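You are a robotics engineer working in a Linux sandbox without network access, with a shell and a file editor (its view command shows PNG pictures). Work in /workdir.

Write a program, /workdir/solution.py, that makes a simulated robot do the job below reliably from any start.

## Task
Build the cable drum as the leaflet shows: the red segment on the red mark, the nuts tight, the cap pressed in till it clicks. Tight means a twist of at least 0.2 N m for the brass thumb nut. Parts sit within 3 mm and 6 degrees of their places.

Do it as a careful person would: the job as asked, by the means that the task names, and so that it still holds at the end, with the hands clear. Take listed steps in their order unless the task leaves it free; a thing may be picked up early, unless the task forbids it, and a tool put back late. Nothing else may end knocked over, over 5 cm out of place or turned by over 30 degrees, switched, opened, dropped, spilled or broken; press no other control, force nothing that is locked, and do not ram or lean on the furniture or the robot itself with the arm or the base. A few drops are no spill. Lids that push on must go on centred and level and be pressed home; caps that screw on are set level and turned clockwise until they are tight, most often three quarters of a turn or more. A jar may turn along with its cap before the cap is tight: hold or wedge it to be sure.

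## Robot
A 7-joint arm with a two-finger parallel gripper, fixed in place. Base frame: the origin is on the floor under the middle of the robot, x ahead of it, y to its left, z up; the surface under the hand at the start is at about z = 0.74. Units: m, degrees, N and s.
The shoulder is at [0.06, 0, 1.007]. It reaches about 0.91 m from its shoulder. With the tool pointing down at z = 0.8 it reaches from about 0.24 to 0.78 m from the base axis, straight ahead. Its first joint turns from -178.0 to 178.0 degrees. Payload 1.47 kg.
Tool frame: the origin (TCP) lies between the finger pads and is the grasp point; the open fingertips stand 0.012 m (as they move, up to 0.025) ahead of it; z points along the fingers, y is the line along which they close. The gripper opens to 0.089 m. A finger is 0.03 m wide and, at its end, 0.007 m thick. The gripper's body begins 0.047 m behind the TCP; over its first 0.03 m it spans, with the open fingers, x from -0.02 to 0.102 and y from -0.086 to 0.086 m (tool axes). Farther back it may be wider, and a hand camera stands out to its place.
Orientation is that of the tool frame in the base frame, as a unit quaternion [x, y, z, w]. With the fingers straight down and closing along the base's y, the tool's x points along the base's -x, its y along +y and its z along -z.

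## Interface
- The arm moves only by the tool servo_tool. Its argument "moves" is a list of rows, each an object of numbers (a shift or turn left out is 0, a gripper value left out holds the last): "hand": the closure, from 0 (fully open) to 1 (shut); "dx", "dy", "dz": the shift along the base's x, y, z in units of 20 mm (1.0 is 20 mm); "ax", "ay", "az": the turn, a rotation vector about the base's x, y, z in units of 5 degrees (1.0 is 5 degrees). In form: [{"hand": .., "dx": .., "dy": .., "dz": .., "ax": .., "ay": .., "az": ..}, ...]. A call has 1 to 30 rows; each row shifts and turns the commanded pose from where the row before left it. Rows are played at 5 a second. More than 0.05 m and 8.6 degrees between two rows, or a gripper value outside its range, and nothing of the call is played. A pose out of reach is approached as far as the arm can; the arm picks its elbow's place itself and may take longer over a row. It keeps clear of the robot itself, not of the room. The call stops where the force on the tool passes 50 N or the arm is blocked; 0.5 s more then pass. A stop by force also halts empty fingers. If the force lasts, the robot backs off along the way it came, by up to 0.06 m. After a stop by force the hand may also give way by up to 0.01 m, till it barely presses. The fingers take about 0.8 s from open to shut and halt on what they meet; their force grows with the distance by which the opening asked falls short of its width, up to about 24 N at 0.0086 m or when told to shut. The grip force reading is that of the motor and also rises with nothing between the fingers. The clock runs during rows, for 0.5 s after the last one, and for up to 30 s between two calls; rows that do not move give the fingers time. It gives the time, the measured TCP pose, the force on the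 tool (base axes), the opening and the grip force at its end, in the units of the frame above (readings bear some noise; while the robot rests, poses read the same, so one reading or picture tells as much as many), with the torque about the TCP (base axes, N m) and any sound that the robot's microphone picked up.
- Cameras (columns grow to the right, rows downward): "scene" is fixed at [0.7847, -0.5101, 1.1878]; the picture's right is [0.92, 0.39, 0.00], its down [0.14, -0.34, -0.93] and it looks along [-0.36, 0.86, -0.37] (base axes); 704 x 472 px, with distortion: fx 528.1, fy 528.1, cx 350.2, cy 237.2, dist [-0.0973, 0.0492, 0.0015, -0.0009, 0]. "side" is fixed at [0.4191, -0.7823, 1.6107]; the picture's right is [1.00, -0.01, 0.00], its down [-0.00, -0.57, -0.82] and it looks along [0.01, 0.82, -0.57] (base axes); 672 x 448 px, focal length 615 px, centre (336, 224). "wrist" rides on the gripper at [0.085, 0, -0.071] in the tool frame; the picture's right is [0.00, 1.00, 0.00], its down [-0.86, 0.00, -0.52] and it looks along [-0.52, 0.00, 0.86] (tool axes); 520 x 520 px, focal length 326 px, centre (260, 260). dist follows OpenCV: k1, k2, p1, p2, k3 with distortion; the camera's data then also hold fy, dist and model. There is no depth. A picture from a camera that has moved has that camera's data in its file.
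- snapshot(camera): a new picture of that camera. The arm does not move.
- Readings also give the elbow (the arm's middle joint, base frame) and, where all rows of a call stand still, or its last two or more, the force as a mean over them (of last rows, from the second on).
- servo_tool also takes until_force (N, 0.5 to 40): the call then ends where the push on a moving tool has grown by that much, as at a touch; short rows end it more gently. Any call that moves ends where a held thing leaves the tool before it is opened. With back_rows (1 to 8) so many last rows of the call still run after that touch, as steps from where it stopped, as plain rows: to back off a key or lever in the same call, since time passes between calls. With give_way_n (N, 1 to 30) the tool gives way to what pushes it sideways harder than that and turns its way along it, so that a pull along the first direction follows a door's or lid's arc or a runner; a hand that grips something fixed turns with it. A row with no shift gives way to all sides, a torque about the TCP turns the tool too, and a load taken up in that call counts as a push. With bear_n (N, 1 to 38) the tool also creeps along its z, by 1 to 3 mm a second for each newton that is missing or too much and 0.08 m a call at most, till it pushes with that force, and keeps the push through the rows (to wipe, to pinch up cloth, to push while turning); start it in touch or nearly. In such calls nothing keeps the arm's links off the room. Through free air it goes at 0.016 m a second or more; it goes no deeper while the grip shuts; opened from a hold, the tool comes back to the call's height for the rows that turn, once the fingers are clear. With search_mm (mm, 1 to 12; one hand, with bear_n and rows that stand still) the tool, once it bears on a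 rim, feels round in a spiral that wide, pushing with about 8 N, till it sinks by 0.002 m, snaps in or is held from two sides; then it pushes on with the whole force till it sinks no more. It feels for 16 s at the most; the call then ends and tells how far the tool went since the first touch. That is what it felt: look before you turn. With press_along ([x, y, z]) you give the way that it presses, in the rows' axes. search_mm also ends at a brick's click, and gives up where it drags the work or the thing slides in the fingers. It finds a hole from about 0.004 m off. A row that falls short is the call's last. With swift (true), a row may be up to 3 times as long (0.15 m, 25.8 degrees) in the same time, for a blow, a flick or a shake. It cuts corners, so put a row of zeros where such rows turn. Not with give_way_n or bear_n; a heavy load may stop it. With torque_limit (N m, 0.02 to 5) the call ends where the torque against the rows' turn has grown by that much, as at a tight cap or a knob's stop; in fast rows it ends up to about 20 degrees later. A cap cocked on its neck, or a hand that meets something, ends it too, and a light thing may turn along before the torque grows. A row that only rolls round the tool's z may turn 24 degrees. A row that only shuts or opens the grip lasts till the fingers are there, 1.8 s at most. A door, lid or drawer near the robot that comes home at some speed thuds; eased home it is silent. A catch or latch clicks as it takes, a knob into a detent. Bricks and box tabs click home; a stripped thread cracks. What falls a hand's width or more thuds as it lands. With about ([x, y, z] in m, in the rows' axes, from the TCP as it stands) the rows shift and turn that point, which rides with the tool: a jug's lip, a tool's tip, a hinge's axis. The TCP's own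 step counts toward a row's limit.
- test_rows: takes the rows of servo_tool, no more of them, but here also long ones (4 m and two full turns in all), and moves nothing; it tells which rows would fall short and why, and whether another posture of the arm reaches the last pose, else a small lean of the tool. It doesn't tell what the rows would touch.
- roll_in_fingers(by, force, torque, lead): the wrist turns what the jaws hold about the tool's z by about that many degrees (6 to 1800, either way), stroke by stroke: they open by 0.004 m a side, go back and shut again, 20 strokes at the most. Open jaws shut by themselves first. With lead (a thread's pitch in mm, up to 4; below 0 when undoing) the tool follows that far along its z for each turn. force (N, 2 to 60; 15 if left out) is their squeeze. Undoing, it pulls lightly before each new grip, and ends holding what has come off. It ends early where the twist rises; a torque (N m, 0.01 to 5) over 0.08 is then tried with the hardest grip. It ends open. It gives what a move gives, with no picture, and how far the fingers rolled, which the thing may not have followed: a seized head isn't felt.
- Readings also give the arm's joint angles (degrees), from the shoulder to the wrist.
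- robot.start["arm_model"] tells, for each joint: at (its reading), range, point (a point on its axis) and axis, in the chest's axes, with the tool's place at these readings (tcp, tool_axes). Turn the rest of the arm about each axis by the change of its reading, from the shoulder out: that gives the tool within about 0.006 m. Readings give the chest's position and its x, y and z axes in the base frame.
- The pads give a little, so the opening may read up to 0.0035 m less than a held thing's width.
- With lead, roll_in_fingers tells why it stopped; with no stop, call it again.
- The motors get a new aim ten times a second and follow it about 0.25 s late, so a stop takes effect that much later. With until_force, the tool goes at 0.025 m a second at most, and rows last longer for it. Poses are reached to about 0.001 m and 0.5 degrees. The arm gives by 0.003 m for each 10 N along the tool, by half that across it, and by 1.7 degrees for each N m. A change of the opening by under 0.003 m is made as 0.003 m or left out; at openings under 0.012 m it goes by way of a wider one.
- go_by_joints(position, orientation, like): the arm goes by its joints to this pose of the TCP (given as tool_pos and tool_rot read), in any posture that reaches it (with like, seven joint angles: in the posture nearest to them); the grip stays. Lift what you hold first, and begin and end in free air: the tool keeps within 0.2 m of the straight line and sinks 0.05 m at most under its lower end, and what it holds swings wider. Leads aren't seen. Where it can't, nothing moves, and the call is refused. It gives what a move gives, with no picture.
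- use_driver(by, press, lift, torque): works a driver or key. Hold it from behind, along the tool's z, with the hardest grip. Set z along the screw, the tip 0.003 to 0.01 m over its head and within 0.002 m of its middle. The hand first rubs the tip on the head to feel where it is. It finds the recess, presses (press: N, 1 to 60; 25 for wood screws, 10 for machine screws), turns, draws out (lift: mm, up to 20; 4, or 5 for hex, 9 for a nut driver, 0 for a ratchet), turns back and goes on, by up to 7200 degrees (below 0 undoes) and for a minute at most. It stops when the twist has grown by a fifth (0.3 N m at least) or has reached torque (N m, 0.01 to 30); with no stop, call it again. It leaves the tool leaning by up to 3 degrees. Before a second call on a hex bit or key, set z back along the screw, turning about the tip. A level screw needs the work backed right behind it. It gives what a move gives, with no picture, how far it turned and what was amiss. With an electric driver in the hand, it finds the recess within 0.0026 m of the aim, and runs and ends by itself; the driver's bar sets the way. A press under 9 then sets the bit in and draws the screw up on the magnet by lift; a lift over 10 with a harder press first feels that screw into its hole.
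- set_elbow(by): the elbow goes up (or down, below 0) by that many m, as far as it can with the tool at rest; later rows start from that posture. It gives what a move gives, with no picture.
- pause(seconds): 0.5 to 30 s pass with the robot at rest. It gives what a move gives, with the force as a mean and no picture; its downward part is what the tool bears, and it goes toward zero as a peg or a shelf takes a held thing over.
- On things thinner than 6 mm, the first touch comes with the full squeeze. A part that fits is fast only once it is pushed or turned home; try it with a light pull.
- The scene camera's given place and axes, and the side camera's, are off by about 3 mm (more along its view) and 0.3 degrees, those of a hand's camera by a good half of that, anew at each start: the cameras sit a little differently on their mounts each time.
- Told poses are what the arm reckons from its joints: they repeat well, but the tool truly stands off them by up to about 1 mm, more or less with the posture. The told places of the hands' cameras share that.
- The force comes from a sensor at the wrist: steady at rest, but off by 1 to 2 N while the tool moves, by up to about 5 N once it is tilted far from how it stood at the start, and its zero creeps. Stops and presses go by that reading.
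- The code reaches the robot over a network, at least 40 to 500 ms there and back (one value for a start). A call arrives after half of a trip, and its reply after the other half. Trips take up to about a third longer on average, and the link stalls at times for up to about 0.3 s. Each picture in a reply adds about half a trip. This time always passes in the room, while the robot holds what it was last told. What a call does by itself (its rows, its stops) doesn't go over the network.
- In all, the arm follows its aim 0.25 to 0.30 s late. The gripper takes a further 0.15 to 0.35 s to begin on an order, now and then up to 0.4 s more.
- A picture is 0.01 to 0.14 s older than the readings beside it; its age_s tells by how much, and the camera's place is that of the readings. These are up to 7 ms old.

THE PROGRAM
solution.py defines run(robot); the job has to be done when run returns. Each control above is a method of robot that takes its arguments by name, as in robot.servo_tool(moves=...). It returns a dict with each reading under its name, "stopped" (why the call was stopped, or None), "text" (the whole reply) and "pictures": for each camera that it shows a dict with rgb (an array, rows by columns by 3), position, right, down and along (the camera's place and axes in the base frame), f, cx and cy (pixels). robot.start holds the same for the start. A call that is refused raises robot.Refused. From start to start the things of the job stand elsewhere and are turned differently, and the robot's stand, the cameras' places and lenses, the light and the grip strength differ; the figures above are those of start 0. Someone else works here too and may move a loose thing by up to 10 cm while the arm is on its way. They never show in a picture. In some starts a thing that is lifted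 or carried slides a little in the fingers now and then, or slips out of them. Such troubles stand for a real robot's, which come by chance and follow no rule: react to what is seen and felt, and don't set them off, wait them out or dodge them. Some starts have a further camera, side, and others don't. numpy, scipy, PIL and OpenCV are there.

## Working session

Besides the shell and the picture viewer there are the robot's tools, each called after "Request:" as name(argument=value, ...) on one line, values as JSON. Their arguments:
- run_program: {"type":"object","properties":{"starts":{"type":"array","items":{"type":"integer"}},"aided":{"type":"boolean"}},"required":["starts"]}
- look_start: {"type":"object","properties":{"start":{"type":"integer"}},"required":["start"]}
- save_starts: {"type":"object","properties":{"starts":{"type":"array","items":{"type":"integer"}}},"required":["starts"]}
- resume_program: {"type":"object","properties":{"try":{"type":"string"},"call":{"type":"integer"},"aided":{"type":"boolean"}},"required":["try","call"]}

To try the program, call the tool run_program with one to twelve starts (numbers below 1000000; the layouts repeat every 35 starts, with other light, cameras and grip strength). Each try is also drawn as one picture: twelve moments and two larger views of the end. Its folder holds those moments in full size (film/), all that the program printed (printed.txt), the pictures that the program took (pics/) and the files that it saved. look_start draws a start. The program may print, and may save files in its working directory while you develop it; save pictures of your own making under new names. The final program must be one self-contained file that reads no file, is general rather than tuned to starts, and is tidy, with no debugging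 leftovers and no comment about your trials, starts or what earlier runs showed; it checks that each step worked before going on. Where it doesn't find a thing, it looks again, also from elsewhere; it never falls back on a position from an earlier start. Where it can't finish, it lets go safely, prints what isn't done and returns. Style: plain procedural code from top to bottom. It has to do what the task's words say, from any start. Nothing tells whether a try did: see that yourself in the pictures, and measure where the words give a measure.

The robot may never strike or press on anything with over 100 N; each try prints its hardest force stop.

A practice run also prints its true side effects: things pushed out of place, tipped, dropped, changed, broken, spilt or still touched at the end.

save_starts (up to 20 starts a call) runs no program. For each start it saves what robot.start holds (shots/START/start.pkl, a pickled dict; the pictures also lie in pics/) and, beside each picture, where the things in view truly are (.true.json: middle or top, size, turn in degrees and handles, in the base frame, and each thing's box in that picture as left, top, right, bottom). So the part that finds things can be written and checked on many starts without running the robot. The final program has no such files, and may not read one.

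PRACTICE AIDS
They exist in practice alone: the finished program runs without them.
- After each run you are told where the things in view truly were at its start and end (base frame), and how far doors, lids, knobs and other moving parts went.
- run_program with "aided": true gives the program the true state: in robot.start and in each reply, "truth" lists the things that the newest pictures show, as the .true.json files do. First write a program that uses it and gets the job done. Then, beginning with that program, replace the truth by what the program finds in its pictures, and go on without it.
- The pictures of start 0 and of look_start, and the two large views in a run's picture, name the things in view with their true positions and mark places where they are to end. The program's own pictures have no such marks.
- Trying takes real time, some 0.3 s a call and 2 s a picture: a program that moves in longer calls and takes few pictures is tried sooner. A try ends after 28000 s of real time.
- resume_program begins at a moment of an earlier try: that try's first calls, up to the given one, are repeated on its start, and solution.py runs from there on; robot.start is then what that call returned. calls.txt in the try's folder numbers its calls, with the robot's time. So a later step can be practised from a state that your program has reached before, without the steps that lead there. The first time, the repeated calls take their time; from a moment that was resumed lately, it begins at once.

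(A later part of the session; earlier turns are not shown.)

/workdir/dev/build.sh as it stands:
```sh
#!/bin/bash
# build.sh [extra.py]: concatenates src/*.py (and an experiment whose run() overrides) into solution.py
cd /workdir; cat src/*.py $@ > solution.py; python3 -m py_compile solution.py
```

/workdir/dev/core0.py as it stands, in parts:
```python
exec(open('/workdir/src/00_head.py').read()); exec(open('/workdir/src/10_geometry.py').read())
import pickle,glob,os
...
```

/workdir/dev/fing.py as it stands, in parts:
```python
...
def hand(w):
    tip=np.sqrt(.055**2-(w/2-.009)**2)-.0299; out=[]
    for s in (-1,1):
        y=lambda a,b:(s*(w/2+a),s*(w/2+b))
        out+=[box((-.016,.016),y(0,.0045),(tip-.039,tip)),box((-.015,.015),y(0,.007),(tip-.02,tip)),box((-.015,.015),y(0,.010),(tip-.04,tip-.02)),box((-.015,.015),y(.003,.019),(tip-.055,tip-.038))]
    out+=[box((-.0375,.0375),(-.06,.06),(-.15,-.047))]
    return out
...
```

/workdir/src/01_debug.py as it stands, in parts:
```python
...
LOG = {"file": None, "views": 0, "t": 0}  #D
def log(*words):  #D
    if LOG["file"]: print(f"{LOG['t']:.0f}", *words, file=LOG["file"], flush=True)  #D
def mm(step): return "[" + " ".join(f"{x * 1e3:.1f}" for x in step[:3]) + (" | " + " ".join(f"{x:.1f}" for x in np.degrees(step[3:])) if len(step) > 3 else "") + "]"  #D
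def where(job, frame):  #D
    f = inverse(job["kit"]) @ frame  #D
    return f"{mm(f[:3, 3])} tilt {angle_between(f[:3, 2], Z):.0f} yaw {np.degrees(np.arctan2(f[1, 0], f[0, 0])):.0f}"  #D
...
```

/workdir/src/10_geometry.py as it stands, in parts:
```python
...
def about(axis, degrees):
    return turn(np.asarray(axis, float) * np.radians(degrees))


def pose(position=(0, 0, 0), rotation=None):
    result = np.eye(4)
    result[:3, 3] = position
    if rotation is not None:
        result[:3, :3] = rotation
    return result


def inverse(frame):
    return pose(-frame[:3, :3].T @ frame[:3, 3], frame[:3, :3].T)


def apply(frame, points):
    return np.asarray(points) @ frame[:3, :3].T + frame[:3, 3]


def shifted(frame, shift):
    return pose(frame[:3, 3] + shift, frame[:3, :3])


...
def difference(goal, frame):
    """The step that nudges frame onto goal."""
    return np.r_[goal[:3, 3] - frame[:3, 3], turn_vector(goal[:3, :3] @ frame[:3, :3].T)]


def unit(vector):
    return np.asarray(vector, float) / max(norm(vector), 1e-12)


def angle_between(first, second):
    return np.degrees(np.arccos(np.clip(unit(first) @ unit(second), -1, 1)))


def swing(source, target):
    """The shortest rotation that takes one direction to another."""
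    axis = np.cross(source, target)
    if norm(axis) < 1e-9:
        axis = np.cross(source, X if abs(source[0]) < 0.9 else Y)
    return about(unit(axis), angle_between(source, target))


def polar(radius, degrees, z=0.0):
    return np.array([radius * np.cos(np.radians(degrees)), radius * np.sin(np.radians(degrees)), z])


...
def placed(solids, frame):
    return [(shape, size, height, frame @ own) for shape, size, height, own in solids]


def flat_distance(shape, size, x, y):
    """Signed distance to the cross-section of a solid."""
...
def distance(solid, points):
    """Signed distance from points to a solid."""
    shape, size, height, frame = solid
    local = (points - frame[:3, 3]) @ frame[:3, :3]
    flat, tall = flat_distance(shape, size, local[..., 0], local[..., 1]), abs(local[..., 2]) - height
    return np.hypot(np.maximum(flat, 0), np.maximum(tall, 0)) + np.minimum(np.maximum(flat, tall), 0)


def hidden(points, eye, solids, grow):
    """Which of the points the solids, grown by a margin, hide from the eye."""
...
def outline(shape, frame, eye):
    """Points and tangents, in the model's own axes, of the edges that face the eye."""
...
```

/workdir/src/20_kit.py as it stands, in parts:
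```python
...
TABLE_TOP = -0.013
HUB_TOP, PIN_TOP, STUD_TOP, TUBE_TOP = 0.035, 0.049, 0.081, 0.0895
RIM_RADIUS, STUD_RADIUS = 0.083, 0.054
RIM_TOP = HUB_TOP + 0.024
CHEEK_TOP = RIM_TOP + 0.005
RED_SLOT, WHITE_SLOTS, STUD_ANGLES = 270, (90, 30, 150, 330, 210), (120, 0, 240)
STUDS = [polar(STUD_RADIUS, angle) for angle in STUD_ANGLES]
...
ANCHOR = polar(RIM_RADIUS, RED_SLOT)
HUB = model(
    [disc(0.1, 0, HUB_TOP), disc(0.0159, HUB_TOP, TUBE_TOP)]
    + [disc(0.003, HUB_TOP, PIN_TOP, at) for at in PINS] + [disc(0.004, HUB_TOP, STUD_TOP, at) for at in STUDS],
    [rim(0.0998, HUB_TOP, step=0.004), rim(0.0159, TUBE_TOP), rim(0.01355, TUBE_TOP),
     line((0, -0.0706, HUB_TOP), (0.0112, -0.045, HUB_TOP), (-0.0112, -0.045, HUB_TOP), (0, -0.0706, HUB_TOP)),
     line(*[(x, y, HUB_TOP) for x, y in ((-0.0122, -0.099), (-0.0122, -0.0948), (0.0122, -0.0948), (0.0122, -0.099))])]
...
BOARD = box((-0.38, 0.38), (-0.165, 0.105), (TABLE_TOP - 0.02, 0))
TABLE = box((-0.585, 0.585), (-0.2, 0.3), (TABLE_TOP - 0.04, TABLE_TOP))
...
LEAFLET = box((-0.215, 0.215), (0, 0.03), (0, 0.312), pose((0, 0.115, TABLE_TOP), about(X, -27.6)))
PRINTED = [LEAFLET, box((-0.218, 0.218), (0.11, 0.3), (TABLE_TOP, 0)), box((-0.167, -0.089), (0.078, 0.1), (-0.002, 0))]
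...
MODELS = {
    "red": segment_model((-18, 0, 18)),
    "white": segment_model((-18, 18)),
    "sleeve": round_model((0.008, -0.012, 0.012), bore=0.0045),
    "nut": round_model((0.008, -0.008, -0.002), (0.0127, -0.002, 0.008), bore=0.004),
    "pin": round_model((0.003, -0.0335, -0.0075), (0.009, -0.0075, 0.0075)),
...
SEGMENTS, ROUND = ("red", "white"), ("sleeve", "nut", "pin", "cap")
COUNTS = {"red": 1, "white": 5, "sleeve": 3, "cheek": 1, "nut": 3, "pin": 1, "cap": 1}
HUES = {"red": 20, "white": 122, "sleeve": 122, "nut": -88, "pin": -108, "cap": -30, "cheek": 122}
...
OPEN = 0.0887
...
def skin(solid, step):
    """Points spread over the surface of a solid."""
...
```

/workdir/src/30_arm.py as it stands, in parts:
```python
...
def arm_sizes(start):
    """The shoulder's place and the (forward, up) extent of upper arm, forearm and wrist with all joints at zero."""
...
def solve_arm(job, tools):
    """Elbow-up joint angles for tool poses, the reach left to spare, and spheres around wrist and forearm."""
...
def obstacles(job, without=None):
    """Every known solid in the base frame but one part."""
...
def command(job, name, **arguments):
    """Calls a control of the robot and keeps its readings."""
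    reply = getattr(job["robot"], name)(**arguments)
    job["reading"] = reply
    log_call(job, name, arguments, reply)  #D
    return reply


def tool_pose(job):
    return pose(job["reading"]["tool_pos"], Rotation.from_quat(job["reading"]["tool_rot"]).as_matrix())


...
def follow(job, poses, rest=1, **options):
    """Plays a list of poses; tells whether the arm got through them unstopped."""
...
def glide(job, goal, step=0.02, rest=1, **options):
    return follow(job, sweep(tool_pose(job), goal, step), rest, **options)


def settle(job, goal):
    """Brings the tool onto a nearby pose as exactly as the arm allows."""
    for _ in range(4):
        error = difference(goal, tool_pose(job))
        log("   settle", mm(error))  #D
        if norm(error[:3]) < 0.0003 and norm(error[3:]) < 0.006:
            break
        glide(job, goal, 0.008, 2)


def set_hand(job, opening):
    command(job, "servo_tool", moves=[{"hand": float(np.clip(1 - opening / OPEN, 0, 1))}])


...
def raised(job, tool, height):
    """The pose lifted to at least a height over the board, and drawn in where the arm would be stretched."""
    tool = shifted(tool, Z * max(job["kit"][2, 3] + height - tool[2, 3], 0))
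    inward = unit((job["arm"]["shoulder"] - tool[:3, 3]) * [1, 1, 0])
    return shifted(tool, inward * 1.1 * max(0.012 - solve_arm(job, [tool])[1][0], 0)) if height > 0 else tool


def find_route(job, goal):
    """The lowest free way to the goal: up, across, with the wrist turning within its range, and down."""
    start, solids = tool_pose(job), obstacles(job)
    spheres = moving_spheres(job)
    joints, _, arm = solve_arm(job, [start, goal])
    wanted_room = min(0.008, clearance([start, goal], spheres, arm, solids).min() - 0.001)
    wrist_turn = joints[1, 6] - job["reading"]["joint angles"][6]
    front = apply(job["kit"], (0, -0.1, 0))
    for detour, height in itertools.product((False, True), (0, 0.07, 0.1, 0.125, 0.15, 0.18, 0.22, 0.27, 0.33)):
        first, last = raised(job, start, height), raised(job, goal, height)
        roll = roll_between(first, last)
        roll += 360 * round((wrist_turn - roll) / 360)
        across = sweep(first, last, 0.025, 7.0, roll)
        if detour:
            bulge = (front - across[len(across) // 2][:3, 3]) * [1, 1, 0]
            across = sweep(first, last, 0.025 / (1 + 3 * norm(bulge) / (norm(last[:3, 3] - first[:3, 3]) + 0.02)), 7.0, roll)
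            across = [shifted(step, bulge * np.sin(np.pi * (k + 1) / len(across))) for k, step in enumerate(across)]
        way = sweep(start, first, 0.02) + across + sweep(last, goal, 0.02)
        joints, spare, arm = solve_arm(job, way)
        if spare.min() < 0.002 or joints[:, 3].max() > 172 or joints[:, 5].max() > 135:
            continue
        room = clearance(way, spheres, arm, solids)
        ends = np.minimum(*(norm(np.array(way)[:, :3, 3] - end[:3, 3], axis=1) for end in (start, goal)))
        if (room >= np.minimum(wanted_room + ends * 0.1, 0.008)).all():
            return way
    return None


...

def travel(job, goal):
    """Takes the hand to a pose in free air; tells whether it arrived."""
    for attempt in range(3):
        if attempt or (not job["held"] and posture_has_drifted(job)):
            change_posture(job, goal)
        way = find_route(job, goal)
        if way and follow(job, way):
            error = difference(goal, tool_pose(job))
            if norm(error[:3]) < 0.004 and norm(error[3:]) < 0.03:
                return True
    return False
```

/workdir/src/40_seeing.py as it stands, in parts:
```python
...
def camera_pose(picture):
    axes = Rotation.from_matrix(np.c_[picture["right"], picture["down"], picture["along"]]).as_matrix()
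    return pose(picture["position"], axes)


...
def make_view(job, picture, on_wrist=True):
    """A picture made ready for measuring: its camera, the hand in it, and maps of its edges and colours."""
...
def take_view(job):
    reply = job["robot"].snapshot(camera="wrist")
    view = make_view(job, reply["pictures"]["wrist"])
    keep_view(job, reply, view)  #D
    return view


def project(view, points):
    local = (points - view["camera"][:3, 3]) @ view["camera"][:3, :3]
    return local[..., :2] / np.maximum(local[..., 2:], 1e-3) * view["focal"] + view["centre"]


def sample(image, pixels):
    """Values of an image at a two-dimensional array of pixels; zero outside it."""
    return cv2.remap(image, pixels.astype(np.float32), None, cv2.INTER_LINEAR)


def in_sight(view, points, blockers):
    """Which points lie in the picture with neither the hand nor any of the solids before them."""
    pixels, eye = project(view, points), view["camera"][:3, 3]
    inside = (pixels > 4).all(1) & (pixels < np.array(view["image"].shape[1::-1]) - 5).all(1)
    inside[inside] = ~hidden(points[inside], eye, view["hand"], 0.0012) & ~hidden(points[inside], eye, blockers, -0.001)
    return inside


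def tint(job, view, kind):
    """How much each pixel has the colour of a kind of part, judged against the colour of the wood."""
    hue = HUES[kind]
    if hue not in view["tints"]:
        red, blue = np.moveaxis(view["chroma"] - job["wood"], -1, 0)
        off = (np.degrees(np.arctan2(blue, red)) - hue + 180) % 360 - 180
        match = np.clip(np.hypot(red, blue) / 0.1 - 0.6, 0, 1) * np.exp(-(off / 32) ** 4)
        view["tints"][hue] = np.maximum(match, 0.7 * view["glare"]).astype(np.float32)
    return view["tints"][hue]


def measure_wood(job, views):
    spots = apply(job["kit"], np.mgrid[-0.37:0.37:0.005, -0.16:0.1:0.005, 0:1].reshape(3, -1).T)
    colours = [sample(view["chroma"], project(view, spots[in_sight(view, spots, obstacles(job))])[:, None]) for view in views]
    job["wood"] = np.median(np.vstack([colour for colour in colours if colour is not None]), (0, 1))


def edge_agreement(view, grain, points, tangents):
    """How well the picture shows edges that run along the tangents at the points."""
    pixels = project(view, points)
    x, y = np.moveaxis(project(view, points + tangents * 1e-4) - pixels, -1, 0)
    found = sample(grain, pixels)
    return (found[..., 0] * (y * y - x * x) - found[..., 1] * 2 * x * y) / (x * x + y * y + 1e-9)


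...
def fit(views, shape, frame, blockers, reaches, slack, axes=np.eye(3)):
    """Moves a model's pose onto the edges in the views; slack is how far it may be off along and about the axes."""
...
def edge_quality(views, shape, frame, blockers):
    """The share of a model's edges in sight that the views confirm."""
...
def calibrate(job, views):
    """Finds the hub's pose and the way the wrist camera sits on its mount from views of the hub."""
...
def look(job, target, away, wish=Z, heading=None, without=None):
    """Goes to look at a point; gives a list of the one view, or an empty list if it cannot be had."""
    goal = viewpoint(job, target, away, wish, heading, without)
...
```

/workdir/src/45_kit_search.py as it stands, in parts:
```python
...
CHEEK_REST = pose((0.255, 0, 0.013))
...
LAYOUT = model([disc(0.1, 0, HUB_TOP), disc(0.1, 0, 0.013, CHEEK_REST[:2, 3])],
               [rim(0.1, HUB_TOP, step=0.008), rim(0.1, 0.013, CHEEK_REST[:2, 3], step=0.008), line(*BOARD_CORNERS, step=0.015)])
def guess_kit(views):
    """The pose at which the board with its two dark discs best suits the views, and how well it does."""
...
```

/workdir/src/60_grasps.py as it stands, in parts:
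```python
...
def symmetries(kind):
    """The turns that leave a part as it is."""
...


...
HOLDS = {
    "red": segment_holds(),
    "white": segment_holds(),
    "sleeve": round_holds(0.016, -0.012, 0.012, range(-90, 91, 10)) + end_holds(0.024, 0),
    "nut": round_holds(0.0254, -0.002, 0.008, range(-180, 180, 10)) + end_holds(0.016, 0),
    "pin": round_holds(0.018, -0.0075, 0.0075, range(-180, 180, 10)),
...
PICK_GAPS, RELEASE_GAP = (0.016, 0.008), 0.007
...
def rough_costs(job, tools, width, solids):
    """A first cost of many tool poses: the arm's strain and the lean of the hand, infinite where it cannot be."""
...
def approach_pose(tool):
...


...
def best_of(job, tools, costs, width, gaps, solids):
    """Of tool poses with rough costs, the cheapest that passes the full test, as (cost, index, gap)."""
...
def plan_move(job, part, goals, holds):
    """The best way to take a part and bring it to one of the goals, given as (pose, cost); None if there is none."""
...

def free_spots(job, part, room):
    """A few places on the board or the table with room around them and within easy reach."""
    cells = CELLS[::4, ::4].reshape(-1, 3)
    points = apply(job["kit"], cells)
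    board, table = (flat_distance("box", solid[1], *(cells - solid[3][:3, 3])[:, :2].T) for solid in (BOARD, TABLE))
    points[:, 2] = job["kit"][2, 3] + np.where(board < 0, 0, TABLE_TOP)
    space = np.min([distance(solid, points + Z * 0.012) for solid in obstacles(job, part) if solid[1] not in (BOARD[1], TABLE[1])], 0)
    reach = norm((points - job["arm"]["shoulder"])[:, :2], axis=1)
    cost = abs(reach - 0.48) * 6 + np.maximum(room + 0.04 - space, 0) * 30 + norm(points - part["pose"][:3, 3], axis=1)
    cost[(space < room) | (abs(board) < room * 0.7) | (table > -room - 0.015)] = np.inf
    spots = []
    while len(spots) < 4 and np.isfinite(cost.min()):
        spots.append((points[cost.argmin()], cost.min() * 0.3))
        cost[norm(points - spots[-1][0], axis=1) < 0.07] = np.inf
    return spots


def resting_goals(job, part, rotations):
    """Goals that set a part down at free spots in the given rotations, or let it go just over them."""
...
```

View /workdir/view/a.png

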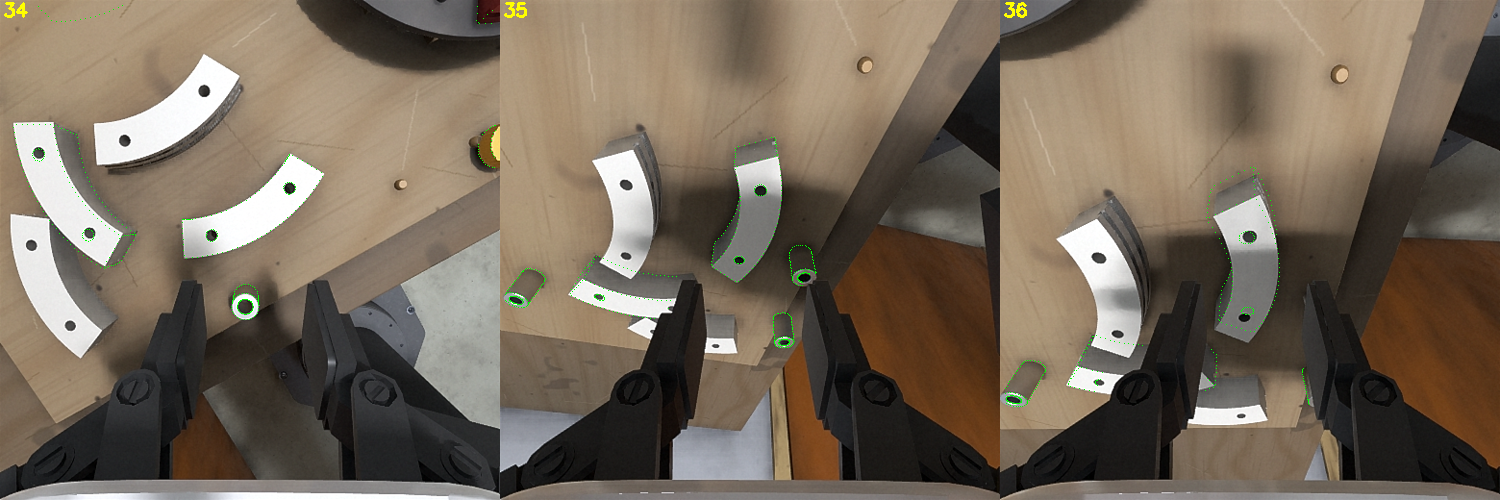

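```bash
cd /workdir && cat > src/50_finding.py <<'E'


# ---------------------------------------------------------------- finding parts

GOOD_FIT, FAIR_FIT, POOR_FIT = 0.55, 0.35, 0.2
AT_REST, LEANING = (0.004, 0.004, 0.0003, 0.003, 0.003, 0.3), (0.003, 0.003, 0.001, 0.15, 0.15, 0.3)
LEAST_LEAN = {"sleeve": 35, "nut": 14, "pin": 14, "cap": 14}
CELL = 0.003
CELLS = np.mgrid[-0.6:0.6:CELL, -0.215:0.29:CELL, 0:1][..., 0].transpose(1, 2, 0)
SQUARE = np.mgrid[-1:1:19j, -1:1:19j, 0:1].reshape(3, -1).T


def template(view, kind, frame, blockers=None):
    """What a part at a pose should show, as a patch of edge grain and colour, with the pixel of its corner."""
    shape = MODELS[kind]
    points, tangents = outline(shape, frame, view["camera"][:3, 3])
    points, tangents = apply(frame, points), tangents @ frame[:3, :3].T
    pixels = np.clip(project(view, points), -200, 700)
    seen = np.ones(len(points), bool) if blockers is None else in_sight(view, points, blockers)
    corner = np.floor(pixels.min(0)).astype(int) - 8
    patch = np.zeros((*np.ceil(pixels.max(0) - corner).astype(int)[::-1] + 9, 3), np.float32)
    x, y = (project(view, points + tangents * 1e-4) - pixels)[seen].T
    grain = np.c_[y * y - x * x, -2 * x * y] / (x * x + y * y + 1e-9)[:, None] / max(seen.sum(), 0.7 * len(seen))
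    columns, rows = np.round(pixels[seen] - corner).astype(int).T
    np.add.at(patch[..., :2], (rows, columns), 0.5 * grain)
    body = np.zeros(patch.shape[:2], np.uint8)
    for piece in shape["pieces"]:
        corners = np.clip(project(view, apply(frame, piece)), -200, 700) - corner
        cv2.fillConvexPoly(body, cv2.convexHull(np.round(corners * 8).astype(np.int32)), 1, shift=3)
    around = cv2.dilate(body, np.ones((7, 7), np.uint8)) - body
    patch[..., 2] = 0.5 * (body / (body.sum() + 1) - around / (around.sum() + 1))
    return patch, corner


def evidence(job, view, kind, blur=0.6):
    """The maps of a view that templates are laid on."""
    grain = cv2.GaussianBlur(view["grain"], (0, 0), blur) * (0.7 + 0.4 * blur)
    return np.dstack([grain, tint(job, view, kind)]).astype(np.float32)


def window(image, corner, size):
    """A part of an image, filled up with zeros beyond its borders."""
    return cv2.warpAffine(image, np.c_[np.eye(2), -corner], (int(size[1]), int(size[0])), flags=cv2.INTER_NEAREST)


def qualities(job, views, kind, frames, blockers):
    """How well the views bear out a part at each pose, by its edges and its colour, from 0 to about 1."""
    result = np.zeros(len(frames))
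    for view in views:
        image = evidence(job, view, kind)
        for index, frame in enumerate(frames):
            patch, corner = template(view, kind, frame, blockers)
            result[index] += (window(image, corner, patch.shape) * patch).sum() / len(views)
    return result


def rank_poses(job, views, kind, trials):
    """From trials of one rotation and many close places each, the best pose of each, the best first."""
    maps = [evidence(job, view, kind, min(0.0009 * view["focal"] / norm(trials[0][1][0] - view["camera"][:3, 3]), 2.5)) for view in views]
    ranked = []
    for rotation, places in trials:
        middle, scores = places[len(places) // 2], 0
        for view, image in zip(views, maps):
            patch, corner = template(view, kind, pose(middle, rotation))
            shifts = project(view, places) - project(view, middle)
            margin = int(min(abs(shifts).max(), 100)) + 1
            response = cv2.matchTemplate(window(image, corner - margin, np.add(patch.shape, 2 * margin)), patch, cv2.TM_CCORR)
            scores += sample(response, shifts[:, None] + margin)[:, 0]
        ranked.append((scores.max(), pose(places[scores.argmax()], rotation)))
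    return [frame for _, frame in sorted(ranked, key=lambda entry: -entry[0])]


def ground_height(job, points, without=None):
    """The height of the table, the board or the disc that lies under each point."""
    discs = [solid for solid in obstacles(job, without) if solid[0] == "disc" and solid[1][0] > 0.09]
    heights = np.full(points.shape[:-1], job["kit"][2, 3] + TABLE_TOP)
    for shape, size, height, frame in placed([BOARD], job["kit"]) + discs:
        x, y = np.moveaxis((points[..., :2] - frame[:2, 3]) @ frame[:2, :2], -1, 0)
        heights = np.where(flat_distance(shape, size, x, y) < -0.0015, np.maximum(heights, frame[2, 3] + height), heights)
    return heights


def resting_trials(job, kind, near, rotations, lift):
    """For each rotation, the places around a point where the part would lie on the ground, or that much above it."""
    floor = ground_height(job, np.mgrid[-0.1:0.1:201j, -0.1:0.1:201j, 0:1][..., 0].T + near).astype(np.float32)
    trials = []
    for rotation in rotations:
        hull, places = MODELS[kind]["edges"][::3, :3] @ rotation.T, SQUARE * 0.012 + near
        places[:, 2] = lift + (sample(floor, ((places - near)[:, None, :2] + hull[:, :2] + 0.1) / 0.001) - hull[:, 2]).max(1)
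        trials.append((rotation, places))
    return trials


def attitudes(kind, bearing):
    """The ways a part may lie; for a segment, those whose length runs near a bearing."""
    if kind in SEGMENTS:
        tilts = [np.eye(3), *(about(X, angle) for angle in (-90, -25, 25, 90)), about(Y, -14), about(Y, 14)]
        return [about(Z, bearing + half + step) @ tilt for half in (0, 180) for step in range(-18, 19, 6) for tilt in tilts]
    rings = ((0, 1), (25, 8), (52, 18), (70, 20), (90, 24), (110, 20), (130, 14), (155, 8), (180, 1))
    return [about(Z, 360 * k / count) @ about(X, tilt) for tilt, count in rings[:5 if kind == "sleeve" else 9] for k in range(count)]


def search_part(job, views, kind, guess, blockers, lifts=(0,)):
    """Tries a part in many ways around a guessed pose and fits the best; gives (quality, pose)."""
    shape, best = MODELS[kind], (0, guess)
    wobbles = [np.eye(3)] + [about(polar(1, bearing), 9) for bearing in range(0, 360, 60)]
    for lift in lifts:
        ranked = rank_poses(job, views, kind, resting_trials(job, kind, guess[:3, 3], attitudes(kind, bearing_of(guess)), lift))
        level = [frame for frame in ranked if abs(frame[2, 2]) > 0.999][:2] + [frame for frame in ranked if abs(frame[2, 2]) < 0.001][:2]
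        fits = [fit(views, shape, frame, blockers, (5, 3, 2, 2), LEANING if lift else AT_REST) for frame in level]
        finer = [wobble @ frame[:3, :3] for frame in ranked[:6] for wobble in wobbles]
        for frame in rank_poses(job, views, kind, resting_trials(job, kind, ranked[0][:3, 3], finer, lift))[:5] + [guess]:
            frame = fit(views, shape, frame, blockers, (6, 4, 3, 2, 2), LEANING)
            if lift or abs(frame[2, 2]) < np.cos(np.radians(LEAST_LEAN.get(kind, 0))):
                fits.append(frame)
        scores = qualities(job, views, kind, fits, blockers) - 0.03 * (np.arange(len(fits)) >= len(level)) - 0.05 * (lift > 0)
        if scores.max() > best[0]:
            best = (scores.max(), fits[scores.argmax()])
        if best[0] > GOOD_FIT:
            break
    return best


def overlaps(job, kind, frame, without=None):
    """Whether a part at this pose would share its room with the leaflet, the hub or another part."""
    solids = [solid for solid in obstacles(job, without) if solid[0] != "box" and solid[1][0] > 0.007] + placed([LEAFLET], job["kit"])
    inner = apply(frame, np.array([piece.mean(0) for piece in MODELS[kind]["pieces"]]))
    return any(distance(solid, inner).min() < 0.002 for solid in solids)


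def colour_map(job, views, kind):
    """For each cell of the table, how much the views agree that something of a part's colour stands on it."""
    cells = apply(job["kit"], CELLS).reshape(-1, 3)
    cells[:, 2] = ground_height(job, cells)
    table, solids, grey, result = placed([TABLE], job["kit"])[0], obstacles(job), HUES[kind] == HUES["white"], 0
    alike = placed(PRINTED, job["kit"]) + [solid for solid in solids if grey and solid[0] != "box" and 0.007 < solid[1][0] < 0.099]
    for height in (0.008, 0.016, 0.024, 0.038):
        total, count = np.zeros(len(cells)), np.full(len(cells), 0.3)
        for view in views:
            eye, points = view["camera"][:3, 3], cells + Z * height
            behind = points + (points - eye) * (height / (eye[2] - points[:, 2:]))
            seen = in_sight(view, points, solids)
            seen[seen] = ~hidden(behind[seen], eye, alike, 0.002)
            if grey:
                seen[seen] = distance(table, behind[seen] * [1, 1, 0] + Z * table[3][2, 3]) < 0
            total[seen] += ndimage.map_coordinates(tint(job, view, kind), project(view, points[seen]).T[::-1], order=1)
            count[seen] += 1
        result = np.maximum(result, total / count)
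    return result.reshape(CELLS.shape[:2]).astype(np.float32)


def likeliest_spot(kind, colours):
    """How well a colour map shows a part's footprint at best, with that cell and bearing."""
    x, y = np.mgrid[-18:19, -18:19] * CELL
    best = (0, None, None)
    for bearing in range(0, 180, 15) if kind in SEGMENTS else (0,):
        along, across = (x * vector[0] + y * vector[1] for vector in (polar(1, bearing), polar(1, bearing + 90)))
        footprint = (abs(along) < 0.041) & (abs(across) < 0.014) if kind in SEGMENTS else np.hypot(x, y) < MODELS[kind]["solids"][-1][1][0]
        response = cv2.filter2D(colours, -1, (footprint / footprint.sum()).astype(np.float32))
        if response.max() > best[0]:
            best = (response.max(), CELLS[np.unravel_index(response.argmax(), response.shape)], bearing)
    return best


def views_of(views, point, blockers):
    """The few views that show a point best."""
    around = point + 0.008 * np.array([X, -X, Y, -Y])
    showing = [view for view in views if in_sight(view, around, blockers).mean() > 0.7]
    return sorted(showing, key=lambda view: norm(point - view["camera"][:3, 3]))[:3]


def candidates(job, views, kind, lifts):
    """Fits of a missing part at the likeliest spots of the table, as (quality, kind, pose)."""
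    colours, found, blockers = colour_map(job, views, kind), [], obstacles(job)
    for _ in range(missing(job, kind) + 7):
        strength, cell, bearing = likeliest_spot(kind, colours)
        if strength < 0.12 or sum(entry[0] > GOOD_FIT for entry in found) >= missing(job, kind):
            break
        colours[norm(CELLS - cell, axis=2) < 0.016] = 0
        guess = job["kit"] @ pose(cell, about(Z, bearing))
        guess[2, 3] = ground_height(job, guess[:3, 3]) + 0.02
        showing = views_of(views, guess[:3, 3] + Z * 0.012, blockers)
        if not showing:
            continue
        score, frame = search_part(job, showing, kind, guess, blockers, lifts)
        score -= 0.1 * sum(kind == other and norm(frame[:3, 3] - place) < 0.015 for other, place in job["decoys"])
        log("   seed", kind, round(strength, 2), mm(cell), [v.get("n") for v in showing], round(score, 2))  #D
        if score > POOR_FIT and not overlaps(job, kind, frame) and all(norm((frame - entry[2])[:3, 3]) > 0.012 for entry in found):
            found.append((score, kind, frame))
            for solid in placed(MODELS[kind]["solids"], frame):
                colours[distance(solid, apply(job["kit"], CELLS) * [1, 1, 0] + Z * frame[2, 3]) < 0.006] = 0
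    return found


def missing(job, kind):
    return COUNTS[kind] - sum(part["kind"] == kind for part in job["parts"])


def find_parts(job, views, least, lifts=(0,)):
    """Adds what the views show of the missing parts to the known ones, the best fits first."""
    for kinds in (SEGMENTS, ("cap",), ("nut", "pin"), ("sleeve",)):
        found = [entry for kind in kinds if missing(job, kind) for entry in candidates(job, views, kind, lifts)]
        for score, kind, frame in sorted(found, key=lambda entry: -entry[0]):
            if score > least and missing(job, kind) and not overlaps(job, kind, frame):
                job["parts"].append({"kind": kind, "pose": frame, "built": False, "tries": 0})
                log("  found", kind, round(score, 2), where(job, frame))  #D


def forget(job, part):
    job["parts"] = [other for other in job["parts"] if other is not part]


def forget_moved(job, views):
    """Drops the loose parts that the views should show and do not."""
    for part in job["parts"]:
        kind, frame, blockers = part["kind"], part["pose"], obstacles(job, part)
        body = apply(frame, np.vstack(MODELS[kind]["pieces"]) * 0.7 + Z * 0.001) if kind != "cheek" else None
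        if part["built"] or body is None:
            continue
        showing = [view for view in views if norm((view["camera"] - frame)[:3, 3]) < 0.33 and in_sight(view, body, blockers).mean() > 0.8]
        if showing:
            score = qualities(job, showing, kind, [frame, fit(showing, MODELS[kind], frame, blockers, (3, 2), AT_REST)], blockers).max()
            if score < (0.12 if kind == "sleeve" else 0.3):
                log("  gone", kind, round(score, 2), where(job, frame), [v["n"] for v in showing])  #D
                forget(job, part)


NEAR_SPOTS = [(-0.2, 0.03), (-0.36, 0.07), (-0.42, -0.07), (-0.3, -0.08), (-0.38, -0.2), (-0.25, -0.2), (-0.12, -0.2),
              (0.01, -0.2), (0.14, -0.2), (0.27, -0.19), (0.4, -0.17)]
FAR_SPOTS = [(0.5, -0.1), (0.45, 0.08), (0.3, 0.03), (0.13, 0.04), (0.05, -0.05), (-0.05, 0.03), (-0.13, -0.06), (-0.3, 0.17),
             (-0.47, 0.15), (-0.5, 0), (-0.48, -0.17)]


def survey(job, spots, height):
    """Views from above of spots of the bench."""
    set_hand(job, OPEN)
    return [view for spot in spots for view in look(job, apply(job["kit"], (*spot, 0)), height, Z, job["kit"][:3, 1])]


def all_missing(job):
    return sum(missing(job, kind) for kind in COUNTS)


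def take_stock(job):
    """Looks over the bench, and farther and closer as long as parts are missing."""
    views = []
    for spots, height, least, lifts in ((NEAR_SPOTS, 0.25, 0.42, (0,)), (FAR_SPOTS, 0.26, POOR_FIT, (0, 0.012, 0.024))):
        views += survey(job, spots, height)
        forget_moved(job, views)
        find_parts(job, views, least, lifts)
        if not all_missing(job):
            break
    job["unfound"] = all_missing(job)


def keep_track(job, views):
    """Checks the known parts against new views, and searches for those that have been moved or have fallen."""
    forget_moved(job, views)
    if all_missing(job) > job["unfound"]:
        find_parts(job, views, 0.5, (0, 0.012))
    if all_missing(job) > job["unfound"]:
        take_stock(job)
E
python3 - <<'E'
p='/workdir/src/10_geometry.py'; s=open(p).read()
s=s.replace('''def polar(''','''def bearing_of(frame):
    """The compass direction of a frame's x axis, in degrees."""
    return np.degrees(np.arctan2(frame[1, 0], frame[0, 0]))


def polar(''')
open(p,'w').write(s)
p='/workdir/src/45_kit_search.py'; s=open(p).read()
open(p,'w').write(s)
p='/workdir/src/40_seeing.py'; s=open(p).read()
s=s.replace('''        view["tints"][hue] = np.maximum''','''        if hue == HUES["white"]:
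            discs = np.zeros(match.shape, np.uint8)
            for solid in obstacles(job):
                if solid[0] == "disc" and solid[1][0] > 0.099:
                    corners = np.clip(project(view, skin(solid, 0.02)), -2000, 2000)
                    cv2.fillConvexPoly(discs, cv2.convexHull(corners.astype(np.int32)), 1)
            match *= np.where(discs, np.clip(view["image"].mean(2) / job["wood level"] * 2.5 - 1.9, 0, 1), 1)
        view["tints"][hue] = np.maximum''')
a=s.index("def measure_wood"); b=s.index("def edge_agreement")
s=s[:a]+'''def measure_wood(job, views):
    """Takes the colour and the brightness of the board as the standard for this light."""
    spots, values = apply(job["kit"], np.mgrid[-0.37:0.37:0.005, -0.16:0.1:0.005, 0:1].reshape(3, -1).T), []
    for view in views:
        columns, rows = project(view, spots[in_sight(view, spots, obstacles(job))]).astype(int).T
        values.append(np.c_[view["chroma"][rows, columns], view["image"][rows, columns].mean(1)])
    *job["wood"], job["wood level"] = np.median(np.vstack(values), 0)


'''+s[b:]
open(p,'w').write(s)
p='/workdir/src/30_arm.py'; s=open(p).read()
a=s.index("def settle"); b=s.index("def set_hand"); s=s[:a]+s[b:]
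s=s.replace('''    for detour, height in itertools.product((False, True), (0, 0.07, 0.1, 0.125, 0.15, 0.18, 0.22, 0.27, 0.33)):
''','''    short = norm((goal - start)[:2, 3]) < 0.03
    for detour, height in itertools.product((False, True), (0, 0.08, 0.1, 0.125, 0.15, 0.18, 0.22, 0.27, 0.33)[not short:]):
''')
s=s.replace('''            if norm(error[:3]) < 0.004 and norm(error[3:]) < 0.03:
                return True
''','''            if norm(error[:3]) < 0.004 and norm(error[3:]) < 0.03:
                return True
        log("   travel failed", way is not None, mm(difference(goal, tool_pose(job))), job["reading"]["joint angles"], solve_arm(job, [goal])[0][0].round())  #D
        if has_dropped(job):
            break
''')
s=s.replace('''def travel(''','''def has_dropped(job):
    return job["held"] is not None and job["reading"]["opening"] < 0.005


def travel(''')
open(p,'w').write(s)

p='/workdir/src/60_grasps.py'; s=open(p).read()
s=s.replace('''def free_spots(''','''def plan_placing(job, goals):
    """The best of the goals for the part as it sits in the hand, as the part's pose; None if there is none."""
    turns, solids, width = symmetries(job["held"]["kind"]), obstacles(job), round(job["reading"]["opening"], 3)
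    targets = np.concatenate([goal @ turns for goal, _ in goals])
    tools = targets @ inverse(job["grip"])
    costs = rough_costs(job, tools, width, solids) + np.repeat([cost for _, cost in goals], len(turns))
    costs += [angle_between(tool[:3, 0], tool_pose(job)[:3, 0]) / 400 for tool in tools]
    cost, index, _ = best_of(job, tools, costs, width, (RELEASE_GAP,), solids)
    return targets[index] if np.isfinite(cost) else None


def free_spots(''')
open(p,'w').write(s)
E
cat > src/70_handling.py <<'E'


# ---------------------------------------------------------------- taking and setting down

def look_around(job, target, away, without=None):
    """Two views of a point: from above, and from the side."""
    outward = unit((target - job["arm"]["shoulder"]) * [1, 1, 0])
    set_hand(job, OPEN)
    return (look(job, target, away, Z, outward, without)
            + look(job, target, away, unit(Z + 0.7 * np.cross(outward, Z)), about(Z, -50) @ outward, without))


def inspect(job, part):
    """Looks closely at a loose part and what lies around it; tells whether it is there, with its pose renewed."""
    kind, blockers = part["kind"], obstacles(job, part)
    views = look_around(job, part["pose"][:3, 3], {"cheek": 0.26, "red": 0.19, "white": 0.19}.get(kind, 0.15), part)
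    if not views:
        return False
    if kind == "cheek":
        frame = fit(views, MODELS[kind], part["pose"], blockers, (12, 8, 5, 3, 2, 2), LEANING)
        score = edge_quality(views, MODELS[kind], frame, blockers)
    else:
        score, frame = search_part(job, views, kind, part["pose"], blockers, (0, 0.012, 0.024))
    log(" inspect", kind, [v["n"] for v in views], round(score, 2), where(job, frame), "moved", mm(frame[:3, 3] - part["pose"][:3, 3]))  #D
    there = score > FAIR_FIT and (kind == "cheek" or not overlaps(job, kind, frame, part))
    if there:
        part["pose"] = frame
    else:
        job["decoys"].append((kind, part["pose"][:3, 3]))
        forget(job, part)
    keep_track(job, views)
    return there and any(other is part for other in job["parts"])


def take(job, part, plan):
    """Grips a part as planned, after a last look at it, and lifts it; tells whether it is in the hand."""
    kind, hold, blockers = part["kind"], plan["hold"], obstacles(job, part)
    set_hand(job, hold["width"] + plan["gap"])
    if not travel(job, approach_pose(plan["source"] @ hold["tool"])):
        return False
    view = take_view(job)
    frame = fit([view], MODELS[kind], plan["source"], blockers, (5, 3, 2), (0.001, 0.001, 0.0001, 0.002, 0.002, 0.01))
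    score = edge_quality([view], MODELS[kind], frame, blockers)
    log(" last look", view["n"], round(score, 2), mm(difference(frame, plan["source"])))  #D
    if score < (0.25 if kind in ROUND else 0.4):
        return False
    goal = frame @ hold["tool"]
    arrived = glide(job, goal @ pose((0, 0, -0.004)), 0.004, 0, until_force=6) and glide(job, goal, 0.002, 1, until_force=6)
    if not arrived and norm(difference(goal, tool_pose(job))[:3]) > 0.003:
        log(" blocked", mm(difference(goal, tool_pose(job))))  #D
        glide(job, approach_pose(goal))
        return False
    set_hand(job, 0)
    log(" gripped", job["reading"]["opening"], mm(difference(goal, tool_pose(job))), job["reading"]["wrist_force"])  #D
    job["held"], job["grip"] = part, inverse(tool_pose(job)) @ frame
    job["grip"][1, 3] = inverse(hold["tool"])[1, 3]
    if abs(job["reading"]["opening"] - hold["width"]) > 0.003:
        let_go(job, hold["width"])
        return False
    glide(job, shifted(tool_pose(job), Z * 0.035), 0.012)
    return not has_dropped(job)


def let_go(job, width):
    """Opens the fingers a little and draws them back."""
    job["held"]["pose"], job["held"] = tool_pose(job) @ job["grip"], None
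    set_hand(job, width + RELEASE_GAP)
    glide(job, approach_pose(tool_pose(job)), 0.008)


def recover_dropped(job):
    """Searches for the part that has left the fingers, first where it fell."""
    log(" DROPPED", where(job, tool_pose(job)))  #D
    spot = (tool_pose(job) @ job["grip"])[:3, 3]
    forget(job, job["held"])
    job["held"], spot[2] = None, job["kit"][2, 3] + 0.02
    glide(job, raised(job, tool_pose(job), 0.16))
    keep_track(job, look_around(job, spot, 0.26))


def measure_grip(job, view):
    """Renews where the part sits between the fingers, where it may have slid; tells whether that was found."""
    kind, blockers, tool = job["held"]["kind"], obstacles(job), view["tool"]
    shape, expected, axes = MODELS[kind], view["tool"] @ job["grip"], view["tool"][:3, :3]
    frame = fit([view], shape, expected, blockers, (5, 3, 2, 2), (0.001, 0.001, 0.0002, 0.005, 0.01, 0.005), axes)
    score = edge_quality([view], shape, frame, blockers)
    log("  grip", view["n"], round(score, 2), mm(difference(inverse(tool) @ frame, job["grip"])))  #D
    if score < 0.6:
        places = expected[:3, 3] + SQUARE[:, [0, 2, 1]] @ axes.T * 0.01
        ranked = rank_poses(job, [view], kind, [(about(axes[:, 1], angle) @ expected[:3, :3], places) for angle in range(-30, 31, 4)])
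        for other in ranked[:4] + [expected]:
            other = fit([view], shape, other, blockers, (9, 6, 4, 3, 2, 2), (0.004, 0.001, 0.004, 0.02, 0.1, 0.02), axes)
            other_score = edge_quality([view], shape, other, blockers)
            if other_score > score + 0.08:
                score, frame = other_score, other
                log("  slid", view["n"], round(score, 2), mm(difference(inverse(tool) @ frame, job["grip"])))  #D
    if score > 0.3:
        job["grip"] = inverse(tool) @ frame
    return score > 0.3


def tool_for(job, target):
    """The tool pose that puts the held part at a pose, leaving a round part's spin as it falls."""
    if job["held"]["kind"] in ROUND:
        held = tool_pose(job) @ job["grip"]
        target = pose(target[:3, 3], swing(held[:3, 2], target[:3, 2]) @ held[:3, :3])
    return target @ inverse(job["grip"])


def carry(job, goals, hover):
    """Brings the held part over the best of the goals and measures its grip there; gives that goal and the view."""
    for _ in range(3):
        target = plan_placing(job, goals)
        if target is None or not travel(job, shifted(target, Z * hover) @ inverse(job["grip"])) or has_dropped(job):
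            log("  carry failed", target is None)  #D
            break
        view, before = take_view(job), job["grip"]
        if not measure_grip(job, view):
            break
        change = difference(job["grip"], before)
        if norm(change[:3]) < 0.003 and norm(change[3:]) < 0.06:
            return target, view
    return None, None


def set_down(job, goals):
    """Carries the held part to one of the places of rest and leaves it there; tells whether it got there."""
    target, _ = carry(job, goals, 0.02)
    if target is None:
        return False
    glide(job, tool_for(job, target), 0.003, 1, until_force=5)
    if not has_dropped(job):
        let_go(job, job["reading"]["opening"])
    return not job["held"]


def resting_ways(kind):
    """Sets of rotations in which a part may be set down, the most useful first."""
    yaws = range(0, 360, 30)
    if kind in SEGMENTS:
        return [[about(Z, yaw) @ about(X, tilt) for yaw in yaws for tilt in tilts] for tilts in ((0,), (-40, 40))]
    return [[np.eye(3)], [about(Z, yaw) @ about(X, 90) for yaw in yaws]][kind == "pin":]


def move_aside(job, part):
    """Brings a part that cannot be built in as it lies to a free spot, upright or a step nearer to that."""
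    for rotations in resting_ways(part["kind"]):
        goals = resting_goals(job, part, rotations)
        plan = plan_move(job, part, goals, HOLDS[part["kind"]])
        log(" aside plan", plan and (round(plan["cost"], 2), {k: v for k, v in plan["hold"].items() if k != "tool"}, where(job, plan["target"])))  #D
        if plan:
            return take(job, part, plan) and set_down(job, goals)
    return False


def empty_hand(job):
    """Leaves the hand empty after a step that went wrong, with every part's place known."""
    for rotations in resting_ways(job["held"]["kind"]) if job["held"] else []:
        if job["held"] and not has_dropped(job):
            set_down(job, resting_goals(job, job["held"], rotations))
    if job["held"] and not has_dropped(job):
        glide(job, shifted(tool_pose(job), -Z * 0.25), 0.004, until_force=5)
    if has_dropped(job):
        recover_dropped(job)
    elif job["held"]:
        let_go(job, job["reading"]["opening"])
E
cat > src/80_job.py <<'E'


# ---------------------------------------------------------------- building

SEATS = ([("red", pose(polar(RIM_RADIUS, RED_SLOT, RIM_TOP - 0.012), about(Z, RED_SLOT - 90)))]
         + [("white", pose(polar(RIM_RADIUS, slot, RIM_TOP - 0.012), about(Z, slot - 90))) for slot in WHITE_SLOTS]
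         + [("sleeve", pose(stud + Z * (RIM_TOP - 0.012))) for stud in STUDS] + [("cheek", pose(Z * CHEEK_TOP))]
         + [("nut", pose(stud + Z * (CHEEK_TOP + 0.008))) for stud in STUDS]
         + [("pin", pose(ANCHOR + Z * (CHEEK_TOP + 0.0075))), ("cap", pose(Z * (TUBE_TOP + 0.005)))])
ENTRY = {"red": 0.024, "white": 0.024, "sleeve": 0.046, "cheek": 0.0305, "nut": 0.017, "pin": 0.026, "cap": 0.01}


def seen_kit(job, view):
    """The kit's pose as this view shows it, which takes out the arm's own error at this posture."""
    covers = [solid for part in job["parts"] if part["built"] for solid in placed(MODELS[part["kind"]]["solids"], part["pose"])]
    if job["held"]:
        covers += placed(MODELS[job["held"]["kind"]]["solids"], view["tool"] @ job["grip"])
    return fit([view], HUB, job["kit"], covers, (4, 3, 2), (0.0003, 0.0003, 0.00005, 1e-4, 1e-4, 0.001))


def lower_in(job, target, view):
    """Lowers the held part onto its pins, stud or hole, trying anew when it lands on a rim; gives the goal reached."""
    kind = job["held"]["kind"]
    for attempt in range(6):
        seat = seen_kit(job, view) @ inverse(job["kit"]) @ target
        goal = tool_for(job, seat)
        top = tool_pose(job)[2, 3] - goal[2, 3]
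        glide(job, shifted(goal, Z * top), 0.004, 0)
        end = {"nut": 0.012}.get(kind, -0.002)
        follow(job, [shifted(goal, Z * height) for height in np.linspace(top, end, int((top - end) / 0.0025) + 2)], 1, until_force=7)
        left = tool_pose(job)[2, 3] - goal[2, 3]
        log("  lowered", mm(difference(seat, target)[:3]), mm(difference(tool_pose(job), goal)), job["reading"]["wrist_force"])  #D
        if has_dropped(job):
            break
        if left < {"nut": 0.03, "cap": 0.009}.get(kind, 0.003):
            return goal
        glide(job, shifted(goal, Z * top), 0.006)
        view = take_view(job)
        if has_dropped(job) or not measure_grip(job, view):
            break
    return None


def is_seated(job, part, seat):
    """Looks whether the part just let go sits in its seat."""
    view, kind, blockers = take_view(job), part["kind"], obstacles(job, part)
    frame = fit([view], MODELS[kind], seat, blockers, (4, 3, 2), (0.001, 0.001, 0.0003, 0.005, 0.005, 0.01))
    score = edge_quality([view], MODELS[kind], frame, blockers)
    log("  seated", view["n"], round(score, 2), mm(difference(frame, seat)))  #D
    return score > 0.3 and norm((frame - seat)[:3, 3]) < 0.002


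def seat_goals(kind, seat):
    """A sleeve may also be let go part of the way down its stud."""
    return [(shifted(seat, Z * height), height * 50) for height in ((0, 0.012, 0.024) if kind == "sleeve" else (0,))]


def build_in(job, seat):
    """Carries the held part to its seat and puts it home."""
    part, kind = job["held"], job["held"]["kind"]
    goals = seat_goals(kind, seat)
    target, view = carry(job, goals, ENTRY[kind] + 0.005)
    goal = None if target is None else lower_in(job, target, view)
    if goal is None:
        return False
    width = job["reading"]["opening"]
    if kind == "nut":
        for _ in range(3):
            r = command(job, "roll_in_fingers", by=1800, force=20, torque=0.3, lead=1.25)
            log(r["text"], mm(difference(tool_pose(job), goal)))
            take_view(job)
    if kind == "cap":
        r = command(job, "servo_tool", moves=[{}] * 12, bear_n=36)
        log(r["text"], mm(difference(tool_pose(job), goal)))
    let_go(job, width)
    if is_seated(job, part, seat) or kind in ("nut", "cap"):
        part["pose"], part["built"] = seat, True
    return part["built"]


def fitting_holds(kind):
    """The holds with which a part can be built in."""
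    upright = [hold for hold in HOLDS[kind] if abs(hold["tool"][2, 1]) < 0.1]
    return [hold for hold in upright if hold["tilt"] == 0] if kind in ("nut", "cap") else upright


def do_step(job, kind, seat):
    for attempt in range(8):
        loose = [part for part in job["parts"] if part["kind"] == kind and not part["built"]]
        if not loose:
            take_stock(job)
            continue
        part = min(loose, key=lambda part: part["tries"])
        part["tries"] += 1
        if not inspect(job, part):
            continue
        plan = plan_move(job, part, seat_goals(kind, seat), fitting_holds(kind))
        log(" plan", plan and (round(plan["cost"], 2), [v for k, v in plan["hold"].items() if k != "tool"], where(job, plan["target"] @ plan["hold"]["tool"])))  #D
        if plan is None:
            part["tries"] -= move_aside(job, part)
        elif take(job, part, plan) and build_in(job, seat):
            return True
        empty_hand(job)
    return False


def locate_kit(job):
    start = job["robot"].start
    job["kit"], _ = guess_kit([make_view(job, picture) for picture in start["pictures"].values()])
    job["parts"] = [{"kind": "cheek", "pose": job["kit"] @ CHEEK_REST, "built": False, "tries": 0}]
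    hub, (right, back, _) = apply(job["kit"], Z * 0.04), job["kit"][:3, :3].T
    views = look(job, hub, 0.27, Z, back)
    job["kit"] = fit(views, LAYOUT, job["kit"], [], (20, 14, 8, 5, 3), (0.01, 0.01, 0.001, 1e-4, 1e-4, 0.1))
    for away, wish, heading in ((0.2, right + 1.5 * Z, right), (0.17, back + 3 * Z, back), (0.2, 1.5 * Z - right, -right)):
        views += look(job, hub, away, wish, heading)
    score = calibrate(job, views)
    log("kit", round(score, 2), job["kit"][:3, 3] * 1e3, mm(difference(job["mount"], np.eye(4))))  #D
    job["parts"][0]["pose"] = job["kit"] @ CHEEK_REST
    measure_wood(job, views)
    return score > 0.5


def run(robot):
    LOG["file"] = open("log.txt", "w")  #D
    start = robot.start
    job = {"robot": robot, "reading": start, "arm": arm_sizes(start), "parts": [], "held": None, "mount": np.eye(4), "decoys": []}
    job["camera_on_tool"] = inverse(tool_pose(job)) @ camera_pose(start["pictures"]["wrist"])
    if not locate_kit(job):
        return
    take_stock(job)
    for kind, seat in SEATS:
        log("STEP", kind, round(time.process_time()))  #D
        if not do_step(job, kind, job["kit"] @ seat):
            print("Not done:", kind)
            break
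    glide(job, raised(job, tool_pose(job), 0.2))
E
python3 - <<'E'
p='/workdir/src/70_handling.py'; s=open(p).read()
s=s.replace('''def carry(job, goals, hover):
    """Brings the held part over the best of the goals and measures its grip there; gives that goal and the view."""''','''def carry(job, goals, level):
    """Brings the held part to a level over the best of the goals and measures its grip; gives that goal and the view."""''')
s=s.replace("if target is None or not travel(job, shifted(target, Z * hover) @ inverse(job[\"grip\"])) or has_dropped(job):","if target is None or not travel(job, shifted(target, Z * max(level - target[2, 3], 0.015)) @ inverse(job[\"grip\"])) or has_dropped(job):")
s=s.replace("carry(job, goals, 0.02)","carry(job, goals, 0)")
open(p,'w').write(s)
p='/workdir/src/80_job.py'; s=open(p).read()
s=s.replace("carry(job, goals, ENTRY[kind] + 0.005)","carry(job, goals, seat[2, 3] + ENTRY[kind] + 0.005)")
open(p,'w').write(s)
E
dev/build.sh && python3 -c "import solution"
```

```text
(no output)
```

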